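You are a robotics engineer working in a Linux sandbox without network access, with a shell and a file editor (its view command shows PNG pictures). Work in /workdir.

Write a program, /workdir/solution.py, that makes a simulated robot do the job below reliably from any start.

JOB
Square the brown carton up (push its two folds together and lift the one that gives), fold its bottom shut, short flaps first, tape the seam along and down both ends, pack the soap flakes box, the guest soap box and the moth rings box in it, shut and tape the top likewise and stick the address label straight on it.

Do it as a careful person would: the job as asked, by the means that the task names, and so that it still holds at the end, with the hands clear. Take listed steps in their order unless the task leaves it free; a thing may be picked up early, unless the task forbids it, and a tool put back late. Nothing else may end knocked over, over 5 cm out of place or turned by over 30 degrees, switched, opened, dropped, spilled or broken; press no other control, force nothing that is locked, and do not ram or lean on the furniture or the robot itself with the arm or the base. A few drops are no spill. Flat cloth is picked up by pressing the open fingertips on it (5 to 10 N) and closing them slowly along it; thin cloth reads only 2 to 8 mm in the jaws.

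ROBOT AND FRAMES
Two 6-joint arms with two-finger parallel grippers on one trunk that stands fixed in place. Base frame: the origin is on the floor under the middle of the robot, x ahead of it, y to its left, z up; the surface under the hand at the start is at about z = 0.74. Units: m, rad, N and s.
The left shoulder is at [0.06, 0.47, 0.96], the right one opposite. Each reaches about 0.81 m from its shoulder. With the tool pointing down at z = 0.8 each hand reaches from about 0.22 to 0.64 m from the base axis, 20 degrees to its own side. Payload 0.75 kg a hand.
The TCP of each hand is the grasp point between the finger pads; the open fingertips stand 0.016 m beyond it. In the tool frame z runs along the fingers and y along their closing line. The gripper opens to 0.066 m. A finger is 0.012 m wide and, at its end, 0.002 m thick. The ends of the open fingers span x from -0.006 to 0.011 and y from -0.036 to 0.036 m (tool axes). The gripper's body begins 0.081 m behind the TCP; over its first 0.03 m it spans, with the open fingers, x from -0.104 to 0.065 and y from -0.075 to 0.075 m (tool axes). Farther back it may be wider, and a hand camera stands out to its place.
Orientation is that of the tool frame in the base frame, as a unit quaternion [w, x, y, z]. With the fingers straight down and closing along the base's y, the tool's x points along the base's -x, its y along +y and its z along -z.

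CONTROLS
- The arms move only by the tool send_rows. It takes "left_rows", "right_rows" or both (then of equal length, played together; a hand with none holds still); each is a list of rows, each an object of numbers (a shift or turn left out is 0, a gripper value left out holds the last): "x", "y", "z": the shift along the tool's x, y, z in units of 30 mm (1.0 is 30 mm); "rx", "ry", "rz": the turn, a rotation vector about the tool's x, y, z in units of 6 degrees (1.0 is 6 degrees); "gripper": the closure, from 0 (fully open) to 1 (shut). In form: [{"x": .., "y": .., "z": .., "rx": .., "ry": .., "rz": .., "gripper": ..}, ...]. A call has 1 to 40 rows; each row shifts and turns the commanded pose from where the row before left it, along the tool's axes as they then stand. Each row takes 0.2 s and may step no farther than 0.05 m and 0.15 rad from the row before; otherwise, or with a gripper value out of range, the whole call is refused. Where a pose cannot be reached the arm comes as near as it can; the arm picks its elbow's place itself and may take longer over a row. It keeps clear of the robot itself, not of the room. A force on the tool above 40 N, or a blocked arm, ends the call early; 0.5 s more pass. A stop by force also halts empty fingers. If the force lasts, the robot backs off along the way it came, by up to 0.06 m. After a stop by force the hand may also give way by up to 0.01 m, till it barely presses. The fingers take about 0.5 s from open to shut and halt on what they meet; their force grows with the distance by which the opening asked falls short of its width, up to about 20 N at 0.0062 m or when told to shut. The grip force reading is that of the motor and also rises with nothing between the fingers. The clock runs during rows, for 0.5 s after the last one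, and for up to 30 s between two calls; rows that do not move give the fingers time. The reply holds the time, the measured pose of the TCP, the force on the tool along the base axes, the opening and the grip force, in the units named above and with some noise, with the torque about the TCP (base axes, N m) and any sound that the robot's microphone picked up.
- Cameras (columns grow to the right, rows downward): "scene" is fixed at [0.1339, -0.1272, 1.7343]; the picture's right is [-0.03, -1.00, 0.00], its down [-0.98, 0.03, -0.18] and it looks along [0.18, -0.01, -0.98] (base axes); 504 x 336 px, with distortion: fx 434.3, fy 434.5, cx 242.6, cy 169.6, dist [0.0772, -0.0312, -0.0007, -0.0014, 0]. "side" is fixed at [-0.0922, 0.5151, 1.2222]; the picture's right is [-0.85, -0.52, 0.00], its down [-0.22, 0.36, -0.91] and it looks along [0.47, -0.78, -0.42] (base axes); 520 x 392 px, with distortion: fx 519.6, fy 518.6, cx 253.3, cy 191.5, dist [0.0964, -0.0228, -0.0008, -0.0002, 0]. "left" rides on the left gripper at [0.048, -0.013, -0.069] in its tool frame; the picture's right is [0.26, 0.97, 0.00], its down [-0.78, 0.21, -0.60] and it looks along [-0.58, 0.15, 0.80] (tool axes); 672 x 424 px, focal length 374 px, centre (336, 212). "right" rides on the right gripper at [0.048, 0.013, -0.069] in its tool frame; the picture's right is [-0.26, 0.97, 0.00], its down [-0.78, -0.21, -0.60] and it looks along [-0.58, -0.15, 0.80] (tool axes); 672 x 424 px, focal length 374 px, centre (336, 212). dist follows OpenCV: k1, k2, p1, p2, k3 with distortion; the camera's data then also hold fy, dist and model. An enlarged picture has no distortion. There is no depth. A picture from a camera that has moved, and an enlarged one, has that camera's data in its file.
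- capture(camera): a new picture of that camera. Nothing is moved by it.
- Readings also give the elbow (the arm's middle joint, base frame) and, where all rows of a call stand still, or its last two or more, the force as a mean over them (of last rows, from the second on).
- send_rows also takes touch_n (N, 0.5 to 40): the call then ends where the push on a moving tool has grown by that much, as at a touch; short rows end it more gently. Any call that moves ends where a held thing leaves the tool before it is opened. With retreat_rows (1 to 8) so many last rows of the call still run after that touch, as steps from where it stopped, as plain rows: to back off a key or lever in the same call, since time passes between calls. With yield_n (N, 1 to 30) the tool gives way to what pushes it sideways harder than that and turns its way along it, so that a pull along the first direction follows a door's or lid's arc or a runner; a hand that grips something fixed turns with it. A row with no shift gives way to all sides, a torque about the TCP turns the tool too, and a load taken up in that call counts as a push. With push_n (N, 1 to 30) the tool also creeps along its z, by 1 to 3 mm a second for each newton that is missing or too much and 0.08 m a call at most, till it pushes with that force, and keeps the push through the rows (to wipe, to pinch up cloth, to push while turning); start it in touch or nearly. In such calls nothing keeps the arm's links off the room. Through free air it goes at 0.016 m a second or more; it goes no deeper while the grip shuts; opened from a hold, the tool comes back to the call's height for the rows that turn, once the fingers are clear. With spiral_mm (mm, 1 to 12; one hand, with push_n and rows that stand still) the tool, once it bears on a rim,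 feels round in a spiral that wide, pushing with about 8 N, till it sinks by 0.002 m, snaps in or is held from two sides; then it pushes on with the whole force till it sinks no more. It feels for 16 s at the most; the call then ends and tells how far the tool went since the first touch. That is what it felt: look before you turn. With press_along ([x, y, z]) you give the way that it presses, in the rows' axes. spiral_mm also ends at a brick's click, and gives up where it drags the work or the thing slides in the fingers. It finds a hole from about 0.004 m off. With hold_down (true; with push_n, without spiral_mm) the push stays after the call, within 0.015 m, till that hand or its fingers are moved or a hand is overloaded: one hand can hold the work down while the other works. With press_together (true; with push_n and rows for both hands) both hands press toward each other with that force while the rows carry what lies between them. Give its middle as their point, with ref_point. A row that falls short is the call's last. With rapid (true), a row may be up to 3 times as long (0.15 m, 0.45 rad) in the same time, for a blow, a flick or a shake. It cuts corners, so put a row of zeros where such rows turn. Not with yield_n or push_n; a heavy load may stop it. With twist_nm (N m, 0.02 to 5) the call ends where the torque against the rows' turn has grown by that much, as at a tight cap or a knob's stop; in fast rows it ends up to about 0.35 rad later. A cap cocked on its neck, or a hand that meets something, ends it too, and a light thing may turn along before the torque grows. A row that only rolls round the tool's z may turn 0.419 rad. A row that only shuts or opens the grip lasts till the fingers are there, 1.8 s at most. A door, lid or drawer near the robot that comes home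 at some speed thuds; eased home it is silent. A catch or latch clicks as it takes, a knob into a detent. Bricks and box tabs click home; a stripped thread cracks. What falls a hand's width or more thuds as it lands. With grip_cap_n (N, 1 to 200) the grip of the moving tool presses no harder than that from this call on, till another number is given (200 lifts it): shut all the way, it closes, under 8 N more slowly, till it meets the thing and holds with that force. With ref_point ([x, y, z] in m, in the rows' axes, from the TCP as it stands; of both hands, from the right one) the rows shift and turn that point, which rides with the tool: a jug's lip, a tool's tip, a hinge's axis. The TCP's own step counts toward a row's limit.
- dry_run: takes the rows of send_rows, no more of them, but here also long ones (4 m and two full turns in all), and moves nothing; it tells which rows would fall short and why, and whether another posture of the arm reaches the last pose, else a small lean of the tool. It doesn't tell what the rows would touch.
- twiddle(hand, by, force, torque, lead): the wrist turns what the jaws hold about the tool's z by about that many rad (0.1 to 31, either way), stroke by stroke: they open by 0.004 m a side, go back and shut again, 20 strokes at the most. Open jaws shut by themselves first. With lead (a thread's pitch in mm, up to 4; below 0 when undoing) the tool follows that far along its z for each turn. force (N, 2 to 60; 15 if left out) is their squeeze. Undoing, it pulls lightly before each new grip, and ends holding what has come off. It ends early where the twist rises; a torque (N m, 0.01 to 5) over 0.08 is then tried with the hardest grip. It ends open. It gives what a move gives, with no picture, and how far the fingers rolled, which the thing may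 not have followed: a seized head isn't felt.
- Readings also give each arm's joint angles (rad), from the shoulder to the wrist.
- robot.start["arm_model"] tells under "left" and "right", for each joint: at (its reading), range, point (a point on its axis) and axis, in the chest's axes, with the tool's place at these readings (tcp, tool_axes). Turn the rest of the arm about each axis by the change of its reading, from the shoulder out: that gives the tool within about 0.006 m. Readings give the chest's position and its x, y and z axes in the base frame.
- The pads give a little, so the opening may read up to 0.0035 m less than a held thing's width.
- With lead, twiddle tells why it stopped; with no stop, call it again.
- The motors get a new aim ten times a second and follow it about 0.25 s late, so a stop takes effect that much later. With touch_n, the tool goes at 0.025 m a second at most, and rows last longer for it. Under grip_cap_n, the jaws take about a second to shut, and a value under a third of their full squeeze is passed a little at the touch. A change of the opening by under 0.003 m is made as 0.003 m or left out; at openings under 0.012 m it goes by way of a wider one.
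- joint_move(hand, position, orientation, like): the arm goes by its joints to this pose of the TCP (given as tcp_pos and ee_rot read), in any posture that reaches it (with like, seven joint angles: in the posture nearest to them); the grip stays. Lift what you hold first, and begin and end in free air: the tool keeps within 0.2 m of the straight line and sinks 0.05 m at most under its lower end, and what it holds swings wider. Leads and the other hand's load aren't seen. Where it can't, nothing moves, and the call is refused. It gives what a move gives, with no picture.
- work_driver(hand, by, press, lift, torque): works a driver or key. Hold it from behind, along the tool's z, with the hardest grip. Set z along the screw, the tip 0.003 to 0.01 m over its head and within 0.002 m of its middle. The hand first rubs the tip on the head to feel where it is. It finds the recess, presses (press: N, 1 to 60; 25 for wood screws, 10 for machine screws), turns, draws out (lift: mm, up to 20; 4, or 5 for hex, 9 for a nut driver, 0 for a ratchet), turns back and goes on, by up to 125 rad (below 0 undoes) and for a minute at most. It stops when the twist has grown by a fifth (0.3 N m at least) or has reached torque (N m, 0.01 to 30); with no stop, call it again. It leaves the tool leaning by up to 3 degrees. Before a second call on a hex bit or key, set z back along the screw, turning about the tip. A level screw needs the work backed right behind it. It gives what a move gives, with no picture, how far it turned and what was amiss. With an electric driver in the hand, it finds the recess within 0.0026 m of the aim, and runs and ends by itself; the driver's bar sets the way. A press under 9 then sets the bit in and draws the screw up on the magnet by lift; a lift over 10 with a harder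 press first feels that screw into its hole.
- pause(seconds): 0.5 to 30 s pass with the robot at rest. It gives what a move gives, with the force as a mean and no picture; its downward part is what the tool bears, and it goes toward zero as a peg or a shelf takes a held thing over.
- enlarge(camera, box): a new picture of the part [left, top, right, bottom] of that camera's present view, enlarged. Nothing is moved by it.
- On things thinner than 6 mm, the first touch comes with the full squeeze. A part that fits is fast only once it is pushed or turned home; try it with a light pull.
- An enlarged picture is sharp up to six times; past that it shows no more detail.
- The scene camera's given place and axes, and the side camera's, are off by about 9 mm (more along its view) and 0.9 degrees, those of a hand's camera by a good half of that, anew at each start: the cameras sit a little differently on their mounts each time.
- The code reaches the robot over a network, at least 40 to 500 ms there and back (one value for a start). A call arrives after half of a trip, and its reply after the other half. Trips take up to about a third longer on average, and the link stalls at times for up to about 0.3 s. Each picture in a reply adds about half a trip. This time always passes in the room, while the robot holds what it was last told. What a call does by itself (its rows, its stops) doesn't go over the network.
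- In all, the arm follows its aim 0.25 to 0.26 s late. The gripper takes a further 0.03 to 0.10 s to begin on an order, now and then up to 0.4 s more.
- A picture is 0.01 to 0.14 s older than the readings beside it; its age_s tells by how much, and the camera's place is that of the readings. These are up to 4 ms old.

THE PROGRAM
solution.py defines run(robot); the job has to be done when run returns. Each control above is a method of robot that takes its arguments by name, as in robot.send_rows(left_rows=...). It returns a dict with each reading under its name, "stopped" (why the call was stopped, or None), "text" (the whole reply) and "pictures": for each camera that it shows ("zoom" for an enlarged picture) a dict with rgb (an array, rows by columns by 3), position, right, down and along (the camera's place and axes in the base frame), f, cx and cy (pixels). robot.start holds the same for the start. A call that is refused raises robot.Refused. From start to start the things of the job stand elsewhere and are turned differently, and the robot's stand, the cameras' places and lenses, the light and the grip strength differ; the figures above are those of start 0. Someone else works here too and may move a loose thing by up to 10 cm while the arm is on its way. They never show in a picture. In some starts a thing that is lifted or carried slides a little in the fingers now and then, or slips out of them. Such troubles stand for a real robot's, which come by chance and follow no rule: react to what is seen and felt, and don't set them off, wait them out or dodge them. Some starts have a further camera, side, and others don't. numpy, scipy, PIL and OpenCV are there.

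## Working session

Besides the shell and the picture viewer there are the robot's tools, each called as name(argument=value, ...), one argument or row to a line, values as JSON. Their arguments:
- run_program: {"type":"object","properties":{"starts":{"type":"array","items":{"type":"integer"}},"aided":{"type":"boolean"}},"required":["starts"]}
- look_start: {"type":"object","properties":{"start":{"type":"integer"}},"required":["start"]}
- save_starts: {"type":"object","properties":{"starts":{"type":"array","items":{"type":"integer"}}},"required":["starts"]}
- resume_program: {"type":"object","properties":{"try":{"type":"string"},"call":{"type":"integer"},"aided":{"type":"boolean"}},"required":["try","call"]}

Start 0 reads:
clock: 0.0
left_tcp_pos: [0.3495, 0.0569, 0.9836]
left_ee_rot: [-0.003, 0.001, 1.0, 0.006]
left_wrist_force: [0.1, 0.2, -0.5]
left_moment: [-0.02, -0.03, 0.01]
left_width: 0.066
left_grasp_force: 0.1
left_joint angles: [0.96, 0.548, 0.0, 1.028, 0.0, 1.58, 0.958]
left_elbow: [0.1791, 0.2999, 1.1851]
right_tcp_pos: [0.3446, -0.3014, 1.0317]
right_ee_rot: [-0.004, -0.001, 1.0, -0.003]
right_wrist_force: [-0.2, -0.1, -0.1]
right_moment: [0.0, 0.0, 0.01]
right_width: 0.066
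right_grasp_force: 0.1
right_joint angles: [0.534, -0.084, 0.0, 1.763, 0.0, 1.471, 0.532]
right_elbow: [0.09, -0.452, 1.264]
chest position: [-0.0, -0.0001, 0.9599]
chest axes: [[1.0, 0.0, 0.0], [0.0, 1.0, 0.0], [0.0, 0.0, 1.0]]
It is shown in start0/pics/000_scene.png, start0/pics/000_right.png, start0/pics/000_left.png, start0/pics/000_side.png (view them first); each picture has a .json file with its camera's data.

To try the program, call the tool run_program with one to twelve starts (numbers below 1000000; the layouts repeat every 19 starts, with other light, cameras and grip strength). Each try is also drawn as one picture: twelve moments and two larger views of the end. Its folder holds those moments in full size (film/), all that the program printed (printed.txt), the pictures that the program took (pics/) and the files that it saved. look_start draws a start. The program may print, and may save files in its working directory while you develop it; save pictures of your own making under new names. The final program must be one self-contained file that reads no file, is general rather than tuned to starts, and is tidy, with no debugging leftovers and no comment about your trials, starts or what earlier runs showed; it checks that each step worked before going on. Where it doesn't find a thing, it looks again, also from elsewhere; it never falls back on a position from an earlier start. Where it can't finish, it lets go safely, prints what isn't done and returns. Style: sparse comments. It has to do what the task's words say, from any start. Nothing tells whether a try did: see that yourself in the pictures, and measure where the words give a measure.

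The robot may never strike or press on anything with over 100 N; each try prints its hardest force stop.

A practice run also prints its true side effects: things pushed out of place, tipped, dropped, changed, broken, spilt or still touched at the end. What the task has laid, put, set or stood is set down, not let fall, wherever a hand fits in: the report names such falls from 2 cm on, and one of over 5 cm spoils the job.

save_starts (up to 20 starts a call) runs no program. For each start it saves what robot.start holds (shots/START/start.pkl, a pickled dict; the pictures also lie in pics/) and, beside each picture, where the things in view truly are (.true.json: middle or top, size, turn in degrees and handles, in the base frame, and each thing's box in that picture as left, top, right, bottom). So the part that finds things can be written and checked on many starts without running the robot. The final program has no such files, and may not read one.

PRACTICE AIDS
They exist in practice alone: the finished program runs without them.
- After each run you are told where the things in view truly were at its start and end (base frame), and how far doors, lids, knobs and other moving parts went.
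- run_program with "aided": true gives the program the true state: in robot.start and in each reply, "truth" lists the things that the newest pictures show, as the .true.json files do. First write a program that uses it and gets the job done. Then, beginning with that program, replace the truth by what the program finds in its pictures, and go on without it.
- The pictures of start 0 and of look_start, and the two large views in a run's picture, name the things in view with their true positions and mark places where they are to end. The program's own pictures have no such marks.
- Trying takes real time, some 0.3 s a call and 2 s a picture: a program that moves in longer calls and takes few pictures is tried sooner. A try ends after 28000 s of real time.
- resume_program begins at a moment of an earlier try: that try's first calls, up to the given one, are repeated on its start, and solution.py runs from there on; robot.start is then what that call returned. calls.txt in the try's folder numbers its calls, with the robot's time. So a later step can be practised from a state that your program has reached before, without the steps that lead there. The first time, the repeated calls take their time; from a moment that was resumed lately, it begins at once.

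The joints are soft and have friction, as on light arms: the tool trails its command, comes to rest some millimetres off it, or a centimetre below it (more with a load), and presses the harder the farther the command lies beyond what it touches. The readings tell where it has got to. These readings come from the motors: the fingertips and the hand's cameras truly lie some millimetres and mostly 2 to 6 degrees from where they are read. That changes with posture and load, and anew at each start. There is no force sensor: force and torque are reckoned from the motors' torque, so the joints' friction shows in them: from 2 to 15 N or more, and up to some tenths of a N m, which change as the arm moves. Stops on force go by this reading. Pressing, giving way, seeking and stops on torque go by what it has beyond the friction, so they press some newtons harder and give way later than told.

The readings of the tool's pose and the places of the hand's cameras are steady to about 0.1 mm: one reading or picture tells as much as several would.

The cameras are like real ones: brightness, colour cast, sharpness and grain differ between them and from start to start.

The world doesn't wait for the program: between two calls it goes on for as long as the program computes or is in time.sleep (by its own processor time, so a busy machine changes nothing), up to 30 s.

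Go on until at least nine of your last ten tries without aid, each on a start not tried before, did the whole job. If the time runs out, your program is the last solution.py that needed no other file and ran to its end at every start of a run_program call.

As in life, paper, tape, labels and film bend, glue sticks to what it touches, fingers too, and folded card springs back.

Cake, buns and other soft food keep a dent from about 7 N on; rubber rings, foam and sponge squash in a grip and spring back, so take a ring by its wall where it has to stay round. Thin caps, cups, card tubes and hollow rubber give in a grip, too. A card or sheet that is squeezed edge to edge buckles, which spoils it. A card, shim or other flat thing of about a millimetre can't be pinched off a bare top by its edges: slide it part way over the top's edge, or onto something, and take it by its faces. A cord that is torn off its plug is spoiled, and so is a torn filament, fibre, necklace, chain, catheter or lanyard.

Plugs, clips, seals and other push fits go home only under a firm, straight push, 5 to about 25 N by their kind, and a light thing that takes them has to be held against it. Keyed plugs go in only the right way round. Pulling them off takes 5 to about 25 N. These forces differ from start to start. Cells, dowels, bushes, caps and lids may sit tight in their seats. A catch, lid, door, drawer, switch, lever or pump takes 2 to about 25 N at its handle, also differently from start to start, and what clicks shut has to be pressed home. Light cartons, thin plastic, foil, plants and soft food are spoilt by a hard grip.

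```bash
cd /workdir; ls -laR . | head -50; cat start0/pics/*.json; nproc; free -g; python3 -V
```

```text
.:
total 16
drwxr-xr-x  4 agent agent 4096 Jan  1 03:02 .
drwxr-xr-x 22 root  root  4096 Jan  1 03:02 ..
drwxr-xr-x  2 agent agent 4096 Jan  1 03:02 pics
drwxr-xr-x  3 agent agent 4096 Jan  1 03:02 start0

./pics:
total 8
drwxr-xr-x 2 agent agent 4096 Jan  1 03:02 .
drwxr-xr-x 4 agent agent 4096 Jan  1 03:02 ..

./start0:
total 12
drwxr-xr-x 3 agent agent 4096 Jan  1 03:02 .
drwxr-xr-x 4 agent agent 4096 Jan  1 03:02 ..
drwxr-xr-x 2 agent agent 4096 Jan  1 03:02 pics

./start0/pics:
total 1292
drwxr-xr-x 2 agent agent   4096 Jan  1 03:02 .
drwxr-xr-x 3 agent agent   4096 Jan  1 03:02 ..
-rw-r--r-- 1 agent agent    198 Jan  1  1970 000_left.json
-rw-r--r-- 1 agent agent 377373 Jan  1  1970 000_left.png
-rw-r--r-- 1 agent agent    198 Jan  1  1970 000_right.json
-rw-r--r-- 1 agent agent 346478 Jan  1  1970 000_right.png
-rw-r--r-- 1 agent agent    278 Jan  1  1970 000_scene.json
-rw-r--r-- 1 agent agent 222447 Jan  1  1970 000_scene.png
-rw-r--r-- 1 agent agent    278 Jan  1  1970 000_side.json
-rw-r--r-- 1 agent agent 341012 Jan  1  1970 000_side.png
{"position": [0.3028, 0.0436, 1.0525], "right": [-0.2538, 0.9671, 0.0122], "down": [0.7814, 0.1976, 0.5921], "along": [0.5703, 0.1599, -0.8058], "f": 373.5, "cx": 336.0, "cy": 212.0, "age_s": 0.021}{"position": [0.2962, -0.2887, 1.0994], "right": [0.2549, 0.967, -0.0077], "down": [0.7812, -0.2013, 0.5911], "along": [0.57, -0.1566, -0.8066], "f": 373.5, "cx": 336.0, "cy": 212.0, "age_s": 0.046}{"position": [0.1339, -0.1272, 1.7343], "right": [-0.0277, -0.9996, 0.0], "down": [-0.983, 0.0272, -0.1813], "along": [0.1813, -0.005, -0.9834], "f": 434.3, "cx": 242.6, "cy": 169.6, "fy": 434.5, "dist": [0.0772, -0.0312, -0.0007, -0.0014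, 0], "model": "radial", "age_s": 0.084}{"position": [-0.0922, 0.5151, 1.2222], "right": [-0.855, -0.5186, 0.0], "down": [-0.2191, 0.3612, -0.9064], "along": [0.4701, -0.775, -0.4225], "f": 519.6, "cx": 253.3, "cy": 191.5, "fy": 518.6, "dist": [0.0964, -0.0228, -0.0008, -0.0002, 0], "model": "radial", "age_s": 0.102}2
               total        used        free      shared  buff/cache   available
Mem:               3           0           3           0           0           3
Swap:              0           0           0
Python 3.13.15
```

View /workdir/start0/pics/000_scene.png

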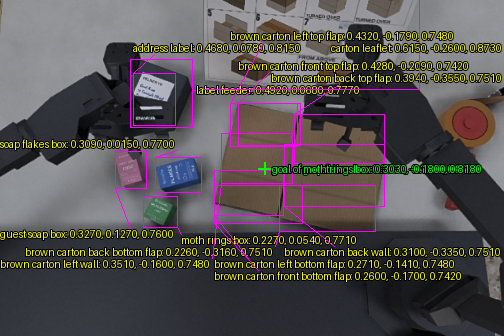

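View /workdir/start0/pics/000_right.png

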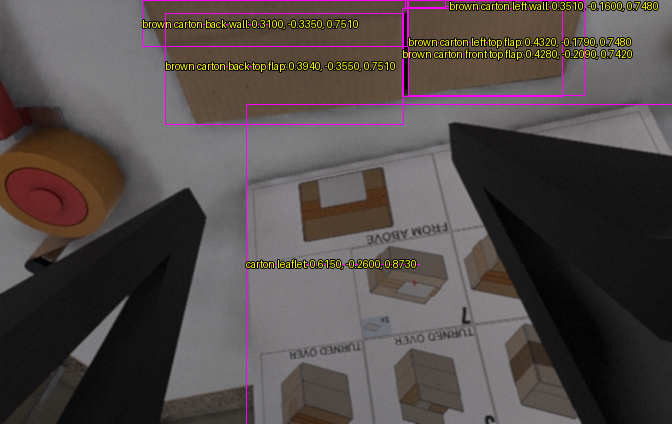

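View /workdir/start0/pics/000_left.png

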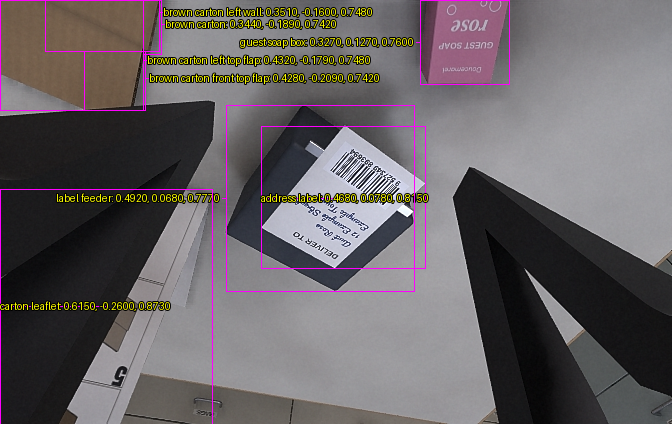

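View /workdir/start0/pics/000_side.png

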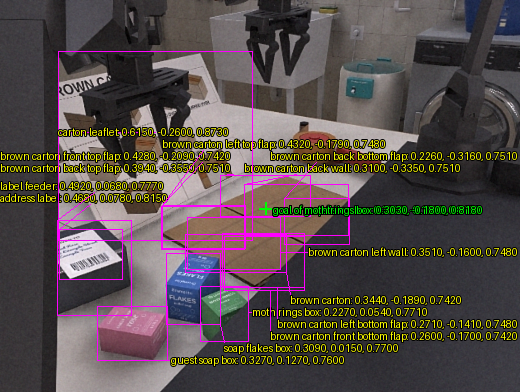

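save_starts(
  starts=[0,1,2,3,4,5,6,7,8,9,10,11,12,13,14,15,16,17,18],
)

```text
shots/0: start.pkl, pics/000_scene.true.json, pics/000_right.true.json, pics/000_left.true.json, pics/000_side.true.json
shots/1: start.pkl, pics/000_scene.true.json, pics/000_right.true.json, pics/000_left.true.json, pics/000_side.true.json
shots/2: start.pkl, pics/000_scene.true.json, pics/000_right.true.json, pics/000_left.true.json, pics/000_side.true.json
shots/3: start.pkl, pics/000_scene.true.json, pics/000_right.true.json, pics/000_left.true.json, pics/000_side.true.json
shots/4: start.pkl, pics/000_scene.true.json, pics/000_right.true.json, pics/000_left.true.json, pics/000_side.true.json
shots/5: start.pkl, pics/000_scene.true.json, pics/000_right.true.json, pics/000_left.true.json, pics/000_side.true.json
shots/6: start.pkl, pics/000_scene.true.json, pics/000_right.true.json, pics/000_left.true.json, pics/000_side.true.json
shots/7: start.pkl, pics/000_scene.true.json, pics/000_right.true.json, pics/000_left.true.json, pics/000_side.true.json
shots/8: start.pkl, pics/000_scene.true.json, pics/000_right.true.json, pics/000_left.true.json, pics/000_side.true.json
shots/9: start.pkl, pics/000_scene.true.json, pics/000_right.true.json, pics/000_left.true.json, pics/000_side.true.json
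shots/10: start.pkl, pics/000_scene.true.json, pics/000_right.true.json, pics/000_left.true.json, pics/000_side.true.json
shots/11: start.pkl, pics/000_scene.true.json, pics/000_right.true.json, pics/000_left.true.json, pics/000_side.true.json
shots/12: start.pkl, pics/000_scene.true.json, pics/000_right.true.json, pics/000_left.true.json, pics/000_side.true.json
shots/13: start.pkl, pics/000_scene.true.json, pics/000_right.true.json, pics/000_left.true.json, pics/000_side.true.json
shots/14: start.pkl, pics/000_scene.true.json, pics/000_right.true.json, pics/000_left.true.json, pics/000_side.true.json
shots/15: start.pkl, pics/000_scene.true.json, pics/000_right.true.json, pics/000_left.true.json, pics/000_side.true.json
shots/16: start.pkl, pics/000_scene.true.json, pics/000_right.true.json, pics/000_left.true.json, pics/000_side.true.json
shots/17: start.pkl, pics/000_scene.true.json, pics/000_right.true.json, pics/000_left.true.json, pics/000_side.true.json
shots/18: start.pkl, pics/000_scene.true.json, pics/000_right.true.json, pics/000_left.true.json, pics/000_side.true.json
```

```bash
cd /workdir; ls shots/0 shots/0/pics; cat shots/0/pics/000_scene.true.json; python3 -c "
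import pickle
d=pickle.load(open('shots/0/start.pkl','rb'))
for k,v in d.items():
    if k!='pictures': print(k, v)
print({k:list(v.keys()) for k,v in d['pictures'].items()})
"; pip list 2>/dev/null
```

```text
shots/0:
pics
start.pkl

shots/0/pics:
000_left.json
000_left.png
000_left.true.json
000_right.json
000_right.png
000_right.true.json
000_scene.json
000_scene.png
000_scene.true.json
000_side.json
000_side.png
000_side.true.json
{"time_s": 0.0, "things": [{"name": "brown carton", "centre": [0.344, -0.189, 0.742], "size": [0.21, 0.096, 0.004], "yaw": -103.0, "tilt": 0, "foot_top_z": [0.74, 0.743]}, {"name": "soap flakes box", "centre": [0.309, 0.015, 0.77], "size": [0.05, 0.085, 0.06], "yaw": 15.0, "tilt": 0, "foot_top_z": [0.74, 0.8], "box": [155, 157, 201, 192]}, {"name": "brown carton inside", "top": [0.303, -0.18, 0.818], "size": [0.198, 0.138], "yaw": -103.0}, {"name": "guest soap box", "centre": [0.327, 0.127, 0.76], "size": [0.045, 0.075, 0.04], "yaw": -74.0, "tilt": 0, "foot_top_z": [0.74, 0.78], "box": [115, 151, 146, 188]}, {"name": "moth rings box", "centre": [0.227, 0.054, 0.771], "size": [0.048, 0.048, 0.062], "yaw": -115.0, "tilt": 0, "foot_top_z": [0.74, 0.802], "box": [143, 196, 177, 227]}, {"name": "address label", "centre": [0.468, 0.078, 0.815], "size": [0.076, 0.114, 0.0], "yaw": -112.0, "tilt": 0, "foot_top_z": [0.814, 0.816], "box": [133, 73, 175, 125]}, {"name": "label feeder", "centre": [0.492, 0.068, 0.777], "size": [0.12, 0.118, 0.075], "yaw": -112.0, "tilt": 0, "foot_top_z": [0.74, 0.815], "box": [130, 59, 192, 127]}, {"name": "brown carton back wall", "centre": [0.31, -0.335, 0.751], "moves": "turns", "axis": [-0.97, 0.23, 0.0], "pivot": [0.286, -0.437, 0.749], "now": 178.0, "shut_open": [90.0, 0.0], "box": [284, 144, 384, 206]}, {"name":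 "brown carton back top flap", "centre": [0.394, -0.355, 0.751], "handles": [[0.423, -0.362, 0.751]], "moves": "turns", "axis": [0.23, 0.97, 0.0], "pivot": [0.357, -0.346, 0.751], "now": 0.0, "shut_open": [90.0, 0.0], "box": [294, 114, 384, 163]}, {"name": "brown carton back bottom flap", "centre": [0.226, -0.316, 0.751], "handles": [[0.19, -0.342, 0.751]], "moves": "turns", "axis": [-0.23, -0.97, 0.0], "pivot": [0.263, -0.324, 0.751], "now": 0.0, "shut_open": [90.0, 0.0], "box": [279, 185, 375, 231]}, {"name": "brown carton left bottom flap", "centre": [0.271, -0.141, 0.748], "handles": [[0.237, -0.158, 0.749]], "moves": "turns", "axis": [-0.23, -0.97, 0.03], "pivot": [0.308, -0.15, 0.748], "now": 0.0, "shut_open": [90.0, 0.0], "box": [214, 170, 283, 215]}, {"name": "brown carton front top flap", "centre": [0.428, -0.209, 0.742], "handles": [[0.457, -0.216, 0.742]], "moves": "turns", "axis": [-0.23, -0.97, 0.0], "pivot": [0.391, -0.2, 0.742], "now": 0.0, "shut_open": [90.0, 0.0], "box": [238, 103, 300, 145]}, {"name": "brown carton left wall", "centre": [0.351, -0.16, 0.748], "moves": "turns", "axis": [-0.97, 0.23, 0.0], "pivot": [0.334, -0.233, 0.749], "now": 2.0, "shut_open": [90.0, 0.0], "box": [221, 133, 292, 183]}, {"name": "brown carton left top flap", "centre": [0.432, -0.179, 0.748], "handles": [[0.461, -0.185, 0.748]], "moves": "turns", "axis": [0.23, 0.97, -0.03], "pivot": [0.394, -0.17, 0.748], "now": 0.0, "shut_open": [90.0, 0.0], "box": [230, 103, 297, 146]}, {"name": "brown carton front bottom flap", "centre": [0.26, -0.17, 0.742], "handles": [[0.239, -0.13, 0.742]], "moves": "turns", "axis": [0.23, 0.97, 0.0], "pivot": [0.298, -0.178, 0.742], "now": 0.0, "shut_open": [90.0, 0.0], "box": [214, 185, 302, 223]}, {"name": "carton leaflet", "centre": [0.615, -0.26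, 0.873], "size": [0.42, 0.193, 0.265], "yaw": -97.0, "tilt": 0, "foot_top_z": [0.74, 1.005], "box": [203, -3, 419, 89]}]}stopped None
text clock: 0.0
left_tcp_pos: [0.3495, 0.0569, 0.9836]
left_ee_rot: [-0.003, 0.001, 1.0, 0.006]
left_wrist_force: [0.1, 0.2, -0.5]
left_moment: [-0.02, -0.03, 0.01]
left_width: 0.066
left_grasp_force: 0.1
left_joint angles: [0.96, 0.548, 0.0, 1.028, 0.0, 1.58, 0.958]
left_elbow: [0.1791, 0.2999, 1.1851]
right_tcp_pos: [0.3446, -0.3014, 1.0317]
right_ee_rot: [-0.004, -0.001, 1.0, -0.003]
right_wrist_force: [-0.2, -0.1, -0.1]
right_moment: [0.0, 0.0, 0.01]
right_width: 0.066
right_grasp_force: 0.1
right_joint angles: [0.534, -0.084, 0.0, 1.763, 0.0, 1.471, 0.532]
right_elbow: [0.09, -0.452, 1.264]
chest position: [-0.0, -0.0001, 0.9599]
chest axes: [[1.0, 0.0, 0.0], [0.0, 1.0, 0.0], [0.0, 0.0, 1.0]]
clock 0.0
left_tcp_pos [0.3495, 0.0569, 0.9836]
left_ee_rot [-0.003, 0.001, 1.0, 0.006]
left_wrist_force [0.1, 0.2, -0.5]
left_moment [-0.02, -0.03, 0.01]
left_width 0.066
left_grasp_force 0.1
left_joint angles [0.96, 0.548, 0.0, 1.028, 0.0, 1.58, 0.958]
left_elbow [0.1791, 0.2999, 1.1851]
right_tcp_pos [0.3446, -0.3014, 1.0317]
right_ee_rot [-0.004, -0.001, 1.0, -0.003]
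right_wrist_force [-0.2, -0.1, -0.1]
right_moment [0.0, 0.0, 0.01]
right_width 0.066
right_grasp_force 0.1
right_joint angles [0.534, -0.084, 0.0, 1.763, 0.0, 1.471, 0.532]
right_elbow [0.09, -0.452, 1.264]
chest position [-0.0, -0.0001, 0.9599]
chest axes [[1.0, 0.0, 0.0], [0.0, 1.0, 0.0], [0.0, 0.0, 1.0]]
arm_model {'left': {'at': [0.95993, 0.54838, 0.00017, 1.028, 0.0, 1.57952, 0.95731], 'range': [[-3.05433, 3.05433], [-1.81514, 1.22173], [0.0, 0.0], [0.03491, 3.10669], [-3.05433, 3.05433], [-1.8326, 2.19911], [-3.05433, 3.05433]], 'point': [[0.06, 0.47, -0.048], [0.06, 0.47, 0.0], [0.06, 0.47, 0.0], [0.1789, 0.3003, 0.225], [0.2936, 0.1364, 0.2238], [0.351, 0.0545, 0.2233], [0.3501, 0.0557, 0.1185]], 'axis': [[0.0, 0.0, -1.0], [0.8191, 0.5736, 0.0], [0.0, 0.0, 0.0], [0.8191, 0.5736, 0.0], [-0.5736, 0.8191, 0.0056], [0.8191, 0.5736, -0.0001], [0.0083, -0.0117, 0.9999]], 'slides': [False, False, False, False, False, False, False], 'tcp': [0.3494, 0.0569, 0.0235], 'tool_axes': [[-1.0, 0.0017, 0.0075], [0.0018, 0.9999, 0.0117], [-0.0075, 0.0117, -0.9999]]}, 'right': {'at': [0.53477, -0.08308, 0.0, 1.76261, 0.0007, 1.47184, 0.53267], 'range': [[-3.05433, 3.05433], [-1.81514, 1.22173], [0.0, 0.0], [0.03491, 3.10669], [-3.05433, 3.05433], [-1.8326, 2.19911], [-3.05433, 3.05433]], 'point': [[0.06, -0.47, -0.048], [0.06, -0.47, 0.0], [0.06, -0.47, 0.0], [0.0896, -0.4524, 0.3039], [0.2607, -0.3511, 0.2822], [0.3462, -0.3005, 0.2714], [0.3453, -0.3009, 0.1666]], 'axis': [[0.0, 0.0, 1.0], [-0.5096, 0.8604, 0.0], [0.0, 0.0, 0.0], [-0.5096, 0.8604, 0.0], [0.8553, 0.5066, -0.1085], [-0.5095, 0.8605, 0.0006], [-0.0087, -0.0044, -1.0]], 'slides': [False, False, False, False, False, False, False], 'tcp': [0.3446, -0.3014, 0.0716], 'tool_axes': [[-1.0, -0.0012, 0.0079], [-0.0012, 1.0,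 -0.0044], [-0.0079, -0.0044, -1.0]]}}
{'scene': ['position', 'right', 'down', 'along', 'f', 'cx', 'cy', 'fy', 'dist', 'model', 'age_s', 'rgb'], 'right': ['position', 'right', 'down', 'along', 'f', 'cx', 'cy', 'age_s', 'rgb'], 'left': ['position', 'right', 'down', 'along', 'f', 'cx', 'cy', 'age_s', 'rgb'], 'side': ['position', 'right', 'down', 'along', 'f', 'cx', 'cy', 'fy', 'dist', 'model', 'age_s', 'rgb']}
```

```bash
cd /workdir; mkdir -p tools view; cat > tools/mont.py <<'E'
import sys
from PIL import Image, ImageDraw
def mont(files,out,cols=3,scale=1.0,labels=None):
    ims=[Image.open(f).convert('RGB') if isinstance(f,str) else Image.fromarray(f) for f in files]
    ims=[i.resize((int(i.width*scale),int(i.height*scale)),Image.LANCZOS) for i in ims]
    w=max(i.width for i in ims);h=max(i.height for i in ims)
    rows=(len(ims)+cols-1)//cols
    M=Image.new('RGB',(w*cols,h*rows))
    d=ImageDraw.Draw(M)
    for k,i in enumerate(ims):
        M.paste(i,((k%cols)*w,(k//cols)*h))
        t=labels[k] if labels else (files[k][-28:] if isinstance(files[k],str) else str(k))
        d.text(((k%cols)*w+3,(k//cols)*h+2),t,fill=(255,255,0))
    M.save(out)
if __name__=='__main__':
    mont(sys.argv[4:],sys.argv[1],int(sys.argv[2]),float(sys.argv[3]))
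E
python3 tools/mont.py view/a.png 3 1 $(for i in 0 1 2 3 4 5 6 7 8; do echo shots/$i/pics/000_scene.png; done); python3 tools/mont.py view/b.png 3 1 $(for i in 9 10 11 12 13 14 15 16 17 18; do echo shots/$i/pics/000_scene.png; done)
python3 - <<'E'
import json,pickle
for s in range(19):
    T={}
    for c in ['scene','left','right','side']:
        for t in json.load(open(f'shots/{s}/pics/000_{c}.true.json'))['things']: T[t['name']]=t
    print(s)
    for n,t in T.items():
        if 'flap' in n or 'wall' in n: continue
        print('   ',n,t.get('centre',t.get('top')),t['size'],t['yaw'])
    d=pickle.load(open(f'shots/{s}/start.pkl','rb'))
    print('    ',d['left_tcp_pos'],d['right_tcp_pos'],d['chest position'],d['pictures']['scene']['position'],d['pictures']['side']['position'])
E
```

```text
0
    brown carton [0.344, -0.189, 0.742] [0.21, 0.096, 0.004] -103.0
    soap flakes box [0.309, 0.015, 0.77] [0.05, 0.085, 0.06] 15.0
    brown carton inside [0.303, -0.18, 0.818] [0.198, 0.138] -103.0
    guest soap box [0.327, 0.127, 0.76] [0.045, 0.075, 0.04] -74.0
    moth rings box [0.227, 0.054, 0.771] [0.048, 0.048, 0.062] -115.0
    address label [0.468, 0.078, 0.815] [0.076, 0.114, 0.0] -112.0
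    label feeder [0.492, 0.068, 0.777] [0.12, 0.118, 0.075] -112.0
    carton leaflet [0.615, -0.26, 0.873] [0.42, 0.193, 0.265] -97.0
     [0.3495, 0.0569, 0.9836] [0.3446, -0.3014, 1.0317] [-0.0, -0.0001, 0.9599] [ 0.1339 -0.1272  1.7343] [-0.0922  0.5151  1.2222]
1
    brown carton [0.424, -0.168, 0.742] [0.21, 0.096, 0.004] -107.0
    soap flakes box [0.466, 0.095, 0.77] [0.05, 0.085, 0.06] -91.0
    brown carton inside [0.384, -0.156, 0.818] [0.198, 0.138] -107.0
    guest soap box [0.436, 0.196, 0.76] [0.045, 0.075, 0.04] -29.0
    moth rings box [0.283, 0.086, 0.771] [0.048, 0.048, 0.062] -85.0
    address label [0.601, 0.123, 0.815] [0.076, 0.114, 0.0] -106.0
     [0.3297, 0.1299, 1.0385] [0.3655, -0.2021, 0.9902] [0.0002, 0.0001, 0.96] [ 0.4738 -0.0769  1.7617] [ 0.2218 -0.9014  1.1188]
2
    soap flakes box [0.399, 0.102, 0.77] [0.05, 0.085, 0.06] -42.0
    brown carton inside [0.348, -0.162, 0.818] [0.198, 0.138] -85.0
    guest soap box [0.362, 0.256, 0.76] [0.045, 0.075, 0.04] 177.0
    moth rings box [0.247, 0.169, 0.771] [0.048, 0.048, 0.062] -84.0
    address label [0.54, 0.149, 0.815] [0.076, 0.114, 0.0] -90.0
    label feeder [0.566, 0.149, 0.777] [0.12, 0.118, 0.075] -90.0
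     [0.3752, 0.1848, 0.9841] [0.3642, -0.205, 0.9943] [-0.0, 0.0001, 0.9601] [0.0915 0.1233 1.7276] [ 0.1509 -0.8773  1.1331]
3
    soap flakes box [0.317, 0.153, 0.77] [0.05, 0.085, 0.06] -96.0
    brown carton inside [0.272, -0.063, 0.818] [0.198, 0.138] -81.0
    guest soap box [0.281, 0.281, 0.76] [0.045, 0.075, 0.04] 80.0
    moth rings box [0.222, 0.181, 0.771] [0.048, 0.048, 0.062] -79.0
    address label [0.473, 0.24, 0.815] [0.076, 0.114, 0.0] -116.0
    label feeder [0.496, 0.229, 0.777] [0.12, 0.118, 0.075] -116.0
     [0.3951, 0.3112, 1.0378] [0.3506, -0.047, 0.9599] [-0.0002, -0.0001, 0.9601] [ 0.1081 -0.053   1.7316] [ 0.5652 -0.741   1.1764]
4
    soap flakes box [0.371, 0.09, 0.77] [0.05, 0.085, 0.06] -86.0
    brown carton inside [0.311, -0.089, 0.818] [0.198, 0.138] -85.0
    guest soap box [0.417, 0.191, 0.76] [0.045, 0.075, 0.04] -77.0
    moth rings box [0.271, 0.124, 0.771] [0.048, 0.048, 0.062] -96.0
    address label [0.531, 0.133, 0.815] [0.076, 0.114, 0.0] -102.0
    label feeder [0.557, 0.128, 0.777] [0.12, 0.118, 0.075] -102.0
     [0.3991, 0.1968, 0.9948] [0.3221, -0.1459, 1.017] [-0.0001, 0.0002, 0.9599] [ 0.0099 -0.0855  2.0698] [ 0.1516 -0.8527  1.151 ]
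5
    brown carton [0.295, -0.076, 0.742] [0.21, 0.096, 0.004] -76.0
    soap flakes box [0.325, 0.109, 0.77] [0.05, 0.085, 0.06] 108.0
    brown carton inside [0.254, -0.087, 0.818] [0.198, 0.138] -76.0
    guest soap box [0.33, 0.199, 0.76] [0.045, 0.075, 0.04] -111.0
    moth rings box [0.229, 0.177, 0.771] [0.048, 0.048, 0.062] -105.0
    address label [0.487, 0.167, 0.815] [0.076, 0.114, 0.0] -85.0
    label feeder [0.513, 0.17, 0.777] [0.12, 0.118, 0.075] -85.0
    carton leaflet [0.584, -0.128, 0.873] [0.42, 0.193, 0.265] -89.0
     [0.3216, 0.1495, 1.0107] [0.327, -0.135, 1.0523] [-0.0, 0.0001, 0.9602] [ 0.0659 -0.1806  2.0489] [-0.2083  0.4982  1.2345]
6
    brown carton [0.375, -0.055, 0.742] [0.21, 0.096, 0.004] -94.0
    soap flakes box [0.381, 0.119, 0.77] [0.05, 0.085, 0.06] -148.0
    brown carton inside [0.333, -0.052, 0.818] [0.198, 0.138] -94.0
    guest soap box [0.365, 0.24, 0.76] [0.045, 0.075, 0.04] 172.0
    moth rings box [0.243, 0.165, 0.771] [0.048, 0.048, 0.062] -102.0
    address label [0.513, 0.165, 0.815] [0.076, 0.114, 0.0] -86.0
     [0.3204, 0.1505, 1.0526] [0.3447, -0.0772, 0.9887] [0.0, 0.0001, 0.9601] [0.1358 0.0233 1.7396] [ 0.1397 -1.1709  1.1448]
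7
    brown carton [0.422, -0.251, 0.742] [0.21, 0.096, 0.004] -97.0
    soap flakes box [0.399, -0.053, 0.77] [0.05, 0.085, 0.06] 38.0
    brown carton inside [0.38, -0.246, 0.818] [0.198, 0.138] -97.0
    guest soap box [0.402, 0.087, 0.76] [0.045, 0.075, 0.04] -6.0
    moth rings box [0.301, 0.048, 0.771] [0.048, 0.048, 0.062] 85.0
    address label [0.536, 0.014, 0.815] [0.076, 0.114, 0.0] -71.0
    label feeder [0.561, 0.022, 0.777] [0.12, 0.118, 0.075] -71.0
     [0.3529, 0.0256, 0.9589] [0.3179, -0.314, 1.0401] [-0.0001, -0.0, 0.96] [ 0.0875 -0.0042  1.6923] [ 0.0316 -0.9397  1.1136]
8
    brown carton [0.39, -0.2, 0.742] [0.21, 0.096, 0.004] -90.0
    soap flakes box [0.393, 0.028, 0.77] [0.05, 0.085, 0.06] -172.0
    brown carton inside [0.348, -0.2, 0.818] [0.198, 0.138] -90.0
    guest soap box [0.339, 0.153, 0.76] [0.045, 0.075, 0.04] 6.0
    moth rings box [0.275, 0.06, 0.771] [0.048, 0.048, 0.062] -90.0
    address label [0.494, 0.06, 0.815] [0.076, 0.114, 0.0] -90.0
    label feeder [0.52, 0.06, 0.777] [0.12, 0.118, 0.075] -90.0
     [0.3487, 0.0631, 1.0188] [0.3026, -0.1848, 1.0922] [0.0, 0.0, 0.96] [-0.1451 -0.2426  2.0183] [-0.2204  0.4234  1.2563]
9
    brown carton [0.349, -0.131, 0.742] [0.21, 0.096, 0.004] -93.0
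    soap flakes box [0.337, 0.082, 0.77] [0.05, 0.085, 0.06] -97.0
    brown carton inside [0.307, -0.128, 0.818] [0.198, 0.138] -93.0
    guest soap box [0.336, 0.19, 0.76] [0.045, 0.075, 0.04] -134.0
    moth rings box [0.225, 0.115, 0.771] [0.048, 0.048, 0.062] -115.0
    address label [0.486, 0.107, 0.815] [0.076, 0.114, 0.0] -75.0
    carton leaflet [0.592, -0.22, 0.873] [0.42, 0.193, 0.265] -85.0
     [0.2723, 0.0996, 1.0799] [0.3599, -0.213, 1.0644] [0.0, -0.0, 0.96] [0.4556 0.021  1.7329] [ 0.215  -0.8557  1.1993]
10
    brown carton [0.423, -0.125, 0.742] [0.21, 0.096, 0.004] -118.0
    soap flakes box [0.401, 0.093, 0.77] [0.05, 0.085, 0.06] -168.0
    brown carton inside [0.386, -0.105, 0.818] [0.198, 0.138] -118.0
    guest soap box [0.402, 0.199, 0.76] [0.045, 0.075, 0.04] -47.0
    moth rings box [0.302, 0.177, 0.771] [0.048, 0.048, 0.062] 36.0
    address label [0.517, 0.182, 0.815] [0.076, 0.114, 0.0] -98.0
    carton leaflet [0.686, -0.181, 0.873] [0.42, 0.193, 0.265] -93.0
     [0.2702, 0.107, 1.0719] [0.3774, -0.1798, 0.9872] [0.0, -0.0001, 0.9599] [ 0.1614 -0.0482  1.7293] [0.0612 0.6399 1.2032]
11
    brown carton [0.468, 0.016, 0.742] [0.21, 0.096, 0.004] -83.0
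    soap flakes box [0.45, 0.187, 0.77] [0.05, 0.085, 0.06] -127.0
    brown carton inside [0.426, 0.011, 0.818] [0.198, 0.138] -83.0
    guest soap box [0.391, 0.293, 0.76] [0.045, 0.075, 0.04] 154.0
    moth rings box [0.321, 0.185, 0.771] [0.048, 0.048, 0.062] -93.0
    address label [0.608, 0.225, 0.815] [0.076, 0.114, 0.0] -94.0
    label feeder [0.634, 0.224, 0.777] [0.12, 0.118, 0.075] -94.0
    carton leaflet [0.75, -0.109, 0.873] [0.42, 0.193, 0.265] -101.0
     [0.3268, 0.2614, 1.0733] [0.3482, -0.0637, 0.9981] [-0.0001, 0.0, 0.9599] [0.1953 0.1083 1.6985] [0.3443 0.7811 1.2533]
12
    brown carton [0.477, -0.179, 0.742] [0.21, 0.096, 0.004] -82.0
    soap flakes box [0.41, 0.114, 0.77] [0.05, 0.085, 0.06] -94.0
    brown carton inside [0.435, -0.185, 0.818] [0.198, 0.138] -82.0
    guest soap box [0.448, 0.23, 0.76] [0.045, 0.075, 0.04] -92.0
    moth rings box [0.322, 0.153, 0.771] [0.048, 0.048, 0.062] -96.0
    address label [0.553, 0.154, 0.815] [0.076, 0.114, 0.0] -76.0
    label feeder [0.578, 0.16, 0.777] [0.12, 0.118, 0.075] -76.0
     [0.3272, 0.1352, 1.0268] [0.266, -0.1141, 1.075] [-0.0001, 0.0001, 0.96] [ 0.228  -0.1684  1.7648] [ 0.0303 -1.1983  1.2785]
13
    brown carton [0.403, -0.29, 0.742] [0.21, 0.096, 0.004] -105.0
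    soap flakes box [0.413, -0.044, 0.77] [0.05, 0.085, 0.06] -66.0
    brown carton inside [0.362, -0.279, 0.818] [0.198, 0.138] -105.0
    guest soap box [0.41, 0.059, 0.76] [0.045, 0.075, 0.04] 78.0
    moth rings box [0.275, 0.005, 0.771] [0.048, 0.048, 0.062] -74.0
    address label [0.549, 0.026, 0.815] [0.076, 0.114, 0.0] -94.0
    label feeder [0.575, 0.025, 0.777] [0.12, 0.118, 0.075] -94.0
    red tape gun [0.402, -0.646, 0.769] [0.307, 0.125, 0.058] -21.0
     [0.3532, 0.0225, 0.9592] [0.2915, -0.3476, 1.0264] [-0.0001, -0.0, 0.9601] [ 0.0999 -0.1     1.7062] [-0.1623  0.3867  1.1114]
14
    brown carton [0.402, -0.058, 0.742] [0.21, 0.096, 0.004] -70.0
    soap flakes box [0.449, 0.158, 0.77] [0.05, 0.085, 0.06] -108.0
    brown carton inside [0.363, -0.072, 0.818] [0.198, 0.138] -70.0
    guest soap box [0.413, 0.255, 0.76] [0.045, 0.075, 0.04] -88.0
    moth rings box [0.32, 0.122, 0.771] [0.048, 0.048, 0.062] -101.0
    address label [0.552, 0.153, 0.815] [0.076, 0.114, 0.0] -93.0
     [0.3509, 0.228, 1.0388] [0.3328, -0.1205, 1.0001] [-0.0001, 0.0001, 0.9599] [0.0801 0.0055 1.7257] [ 0.124  -0.8264  1.1043]
15
    brown carton [0.433, -0.082, 0.742] [0.21, 0.096, 0.004] -91.0
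    soap flakes box [0.406, 0.098, 0.77] [0.05, 0.085, 0.06] -177.0
    brown carton inside [0.391, -0.082, 0.818] [0.198, 0.138] -91.0
    guest soap box [0.454, 0.224, 0.76] [0.045, 0.075, 0.04] -83.0
    moth rings box [0.334, 0.135, 0.771] [0.048, 0.048, 0.062] -84.0
    address label [0.548, 0.181, 0.815] [0.076, 0.114, 0.0] -94.0
     [0.3067, 0.1778, 1.078] [0.3354, -0.1133, 1.0164] [0.0, -0.0001, 0.96] [0.4377 0.0468 1.7385] [ 0.1452 -0.8148  1.0901]
16
    soap flakes box [0.405, 0.045, 0.77] [0.05, 0.085, 0.06] -86.0
    brown carton inside [0.3, -0.153, 0.818] [0.198, 0.138] -62.0
    guest soap box [0.361, 0.152, 0.76] [0.045, 0.075, 0.04] -41.0
    moth rings box [0.307, 0.061, 0.771] [0.048, 0.048, 0.062] -90.0
    address label [0.524, 0.064, 0.815] [0.076, 0.114, 0.0] -90.0
    label feeder [0.55, 0.064, 0.777] [0.12, 0.118, 0.075] -90.0
     [0.3412, 0.0947, 1.0161] [0.3942, -0.2404, 1.0412] [-0.0001, 0.0, 0.9601] [-0.0073 -0.4696  2.0417] [ 0.0672 -0.8681  1.2658]
17
    soap flakes box [0.35, 0.148, 0.77] [0.05, 0.085, 0.06] -5.0
    brown carton inside [0.299, -0.094, 0.818] [0.198, 0.138] -102.0
    guest soap box [0.362, 0.255, 0.76] [0.045, 0.075, 0.04] -18.0
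    moth rings box [0.226, 0.187, 0.771] [0.048, 0.048, 0.062] -10.0
    address label [0.471, 0.153, 0.815] [0.076, 0.114, 0.0] -75.0
    label feeder [0.496, 0.159, 0.777] [0.12, 0.118, 0.075] -75.0
     [0.4287, 0.2516, 1.0033] [0.3241, -0.1433, 1.0225] [0.0, -0.0, 0.9599] [0.0664 0.0675 1.7331] [ 0.6295 -0.773   1.1757]
18
    brown carton [0.48, -0.066, 0.742] [0.21, 0.096, 0.004] -92.0
    soap flakes box [0.417, 0.106, 0.77] [0.05, 0.085, 0.06] -117.0
    brown carton inside [0.438, -0.064, 0.818] [0.198, 0.138] -92.0
    guest soap box [0.398, 0.25, 0.76] [0.045, 0.075, 0.04] -125.0
    moth rings box [0.307, 0.131, 0.771] [0.048, 0.048, 0.062] -99.0
    address label [0.562, 0.177, 0.815] [0.076, 0.114, 0.0] -95.0
     [0.3553, 0.2221, 1.0651] [0.3444, -0.0827, 1.0248] [0.0001, 0.0, 0.9601] [ 0.7157 -0.1755  1.6857] [-0.0208 -1.0948  1.135 ]
```

View /workdir/view/a.png

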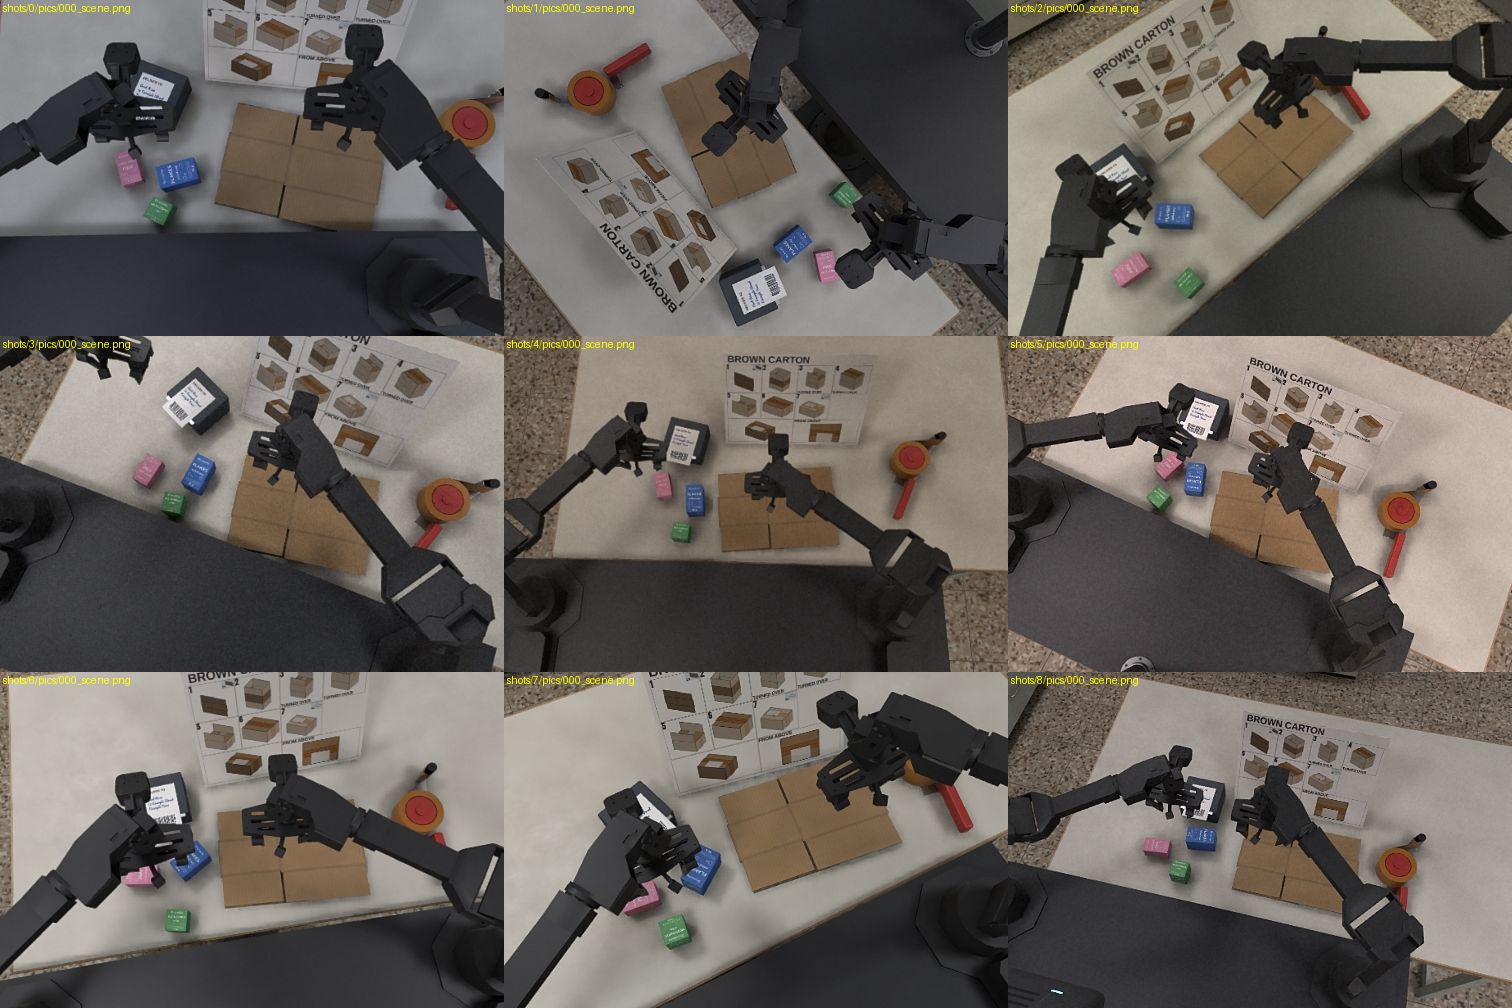

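View /workdir/view/b.png

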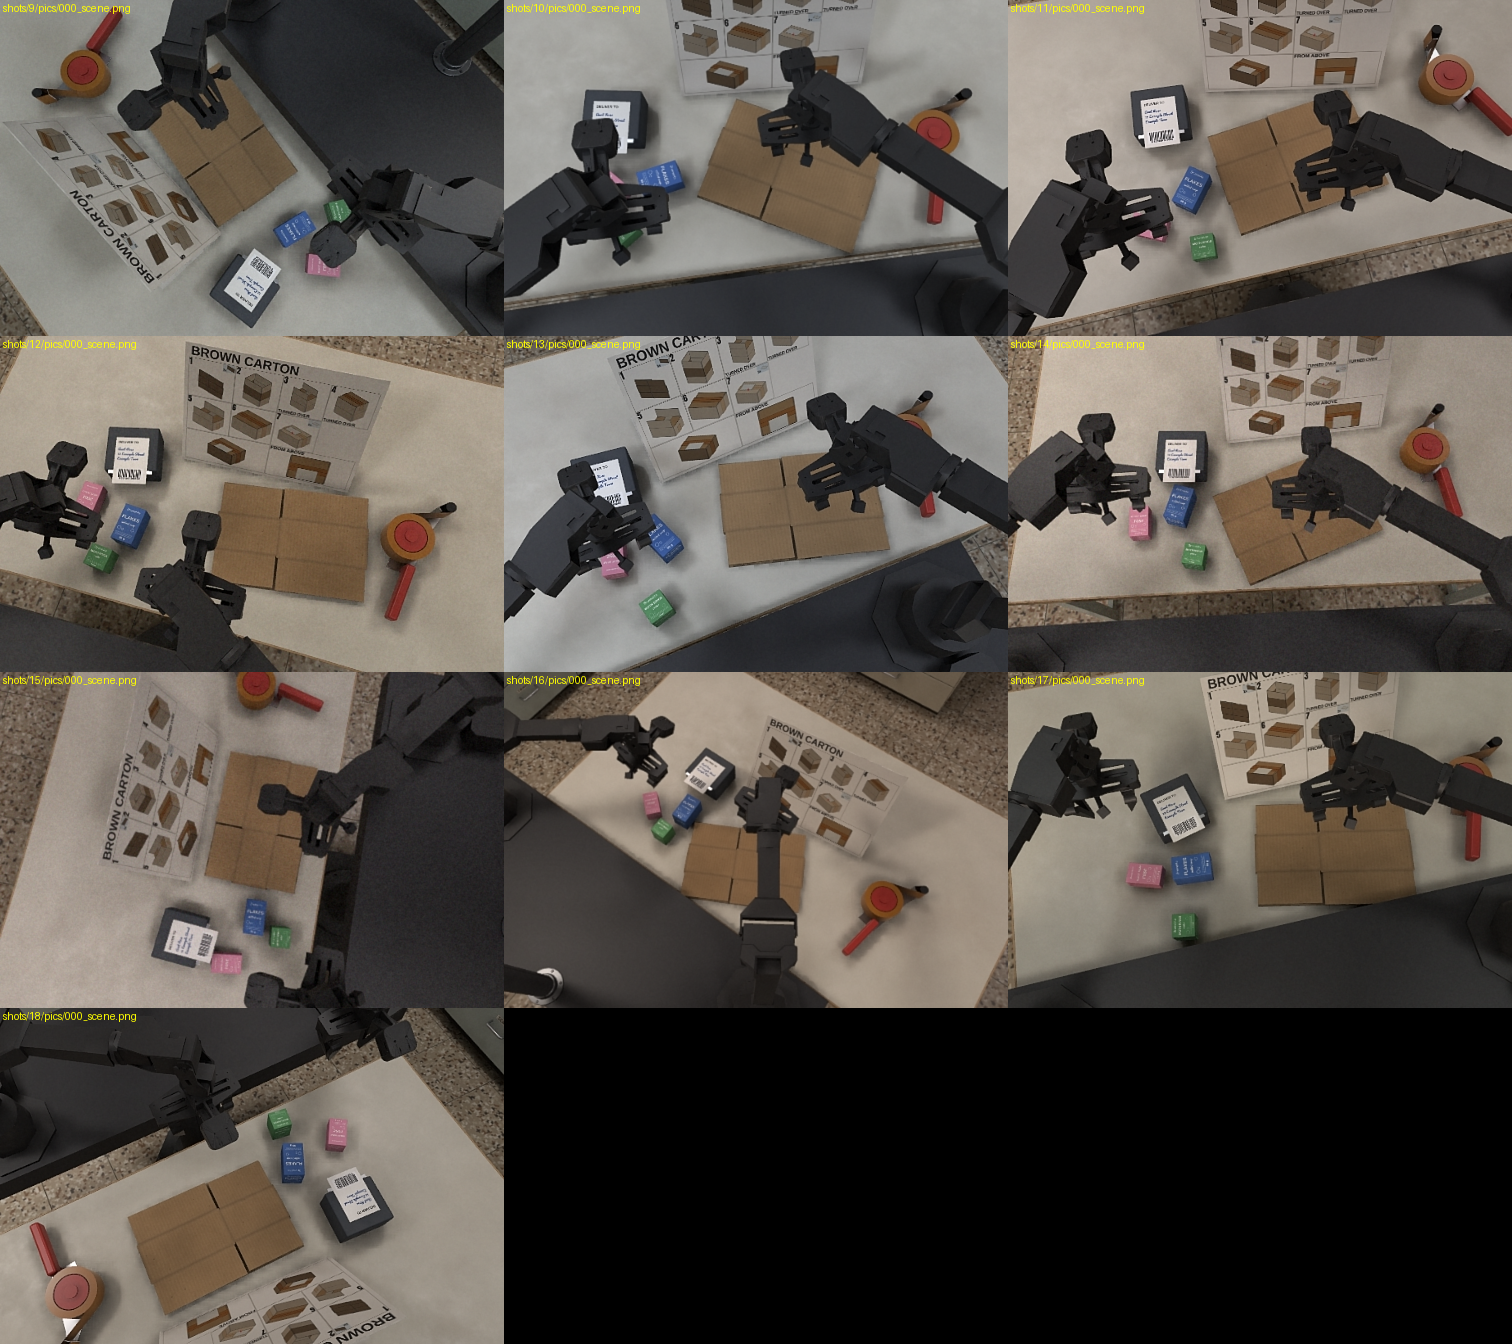

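```bash
cd /workdir; cat > solution.py <<'E'
import numpy as np, json, pickle
from scipy.spatial.transform import Rotation as Ro
def R_of(q): return Ro.from_quat([q[1],q[2],q[3],q[0]]).as_matrix()
def run(robot):
    print([m for m in dir(robot) if not m.startswith('_')])
    s=robot.start
    print(json.dumps(s.get('truth'))[:6000])
    r=robot.send_rows(left_rows=[{'y':1.0}]*6,right_rows=[{'y':-0.0,'x':0.5,'z':-0.5}]*6)
    print(r['text']); print(r.keys(), r['pictures'].keys())
    r=robot.capture(camera='scene')
    print(r['text']); print(r.keys())
    r=robot.enlarge(camera='scene',box=[170,0,290,90])
    print(r['text']); print({k:v for k,v in r['pictures']['zoom'].items() if k!='rgb'}, r['pictures']['zoom']['rgb'].shape)
    r=robot.enlarge(camera='scene',box=[270,0,400,90])
    r=robot.enlarge(camera='scene',box=[170,60,290,150])
    r=robot.enlarge(camera='scene',box=[270,70,400,160])
    r=robot.enlarge(camera='scene',box=[360,150,480,300])
    r=robot.enlarge(camera='scene',box=[90,80,180,160])
    r=robot.enlarge(camera='scene',box=[205,130,385,275])
    r=robot.capture(camera='side')
    r=robot.capture(camera='right')
    print(json.dumps(r.get('truth'))[:6000])
E
```

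```text
(no output)
```

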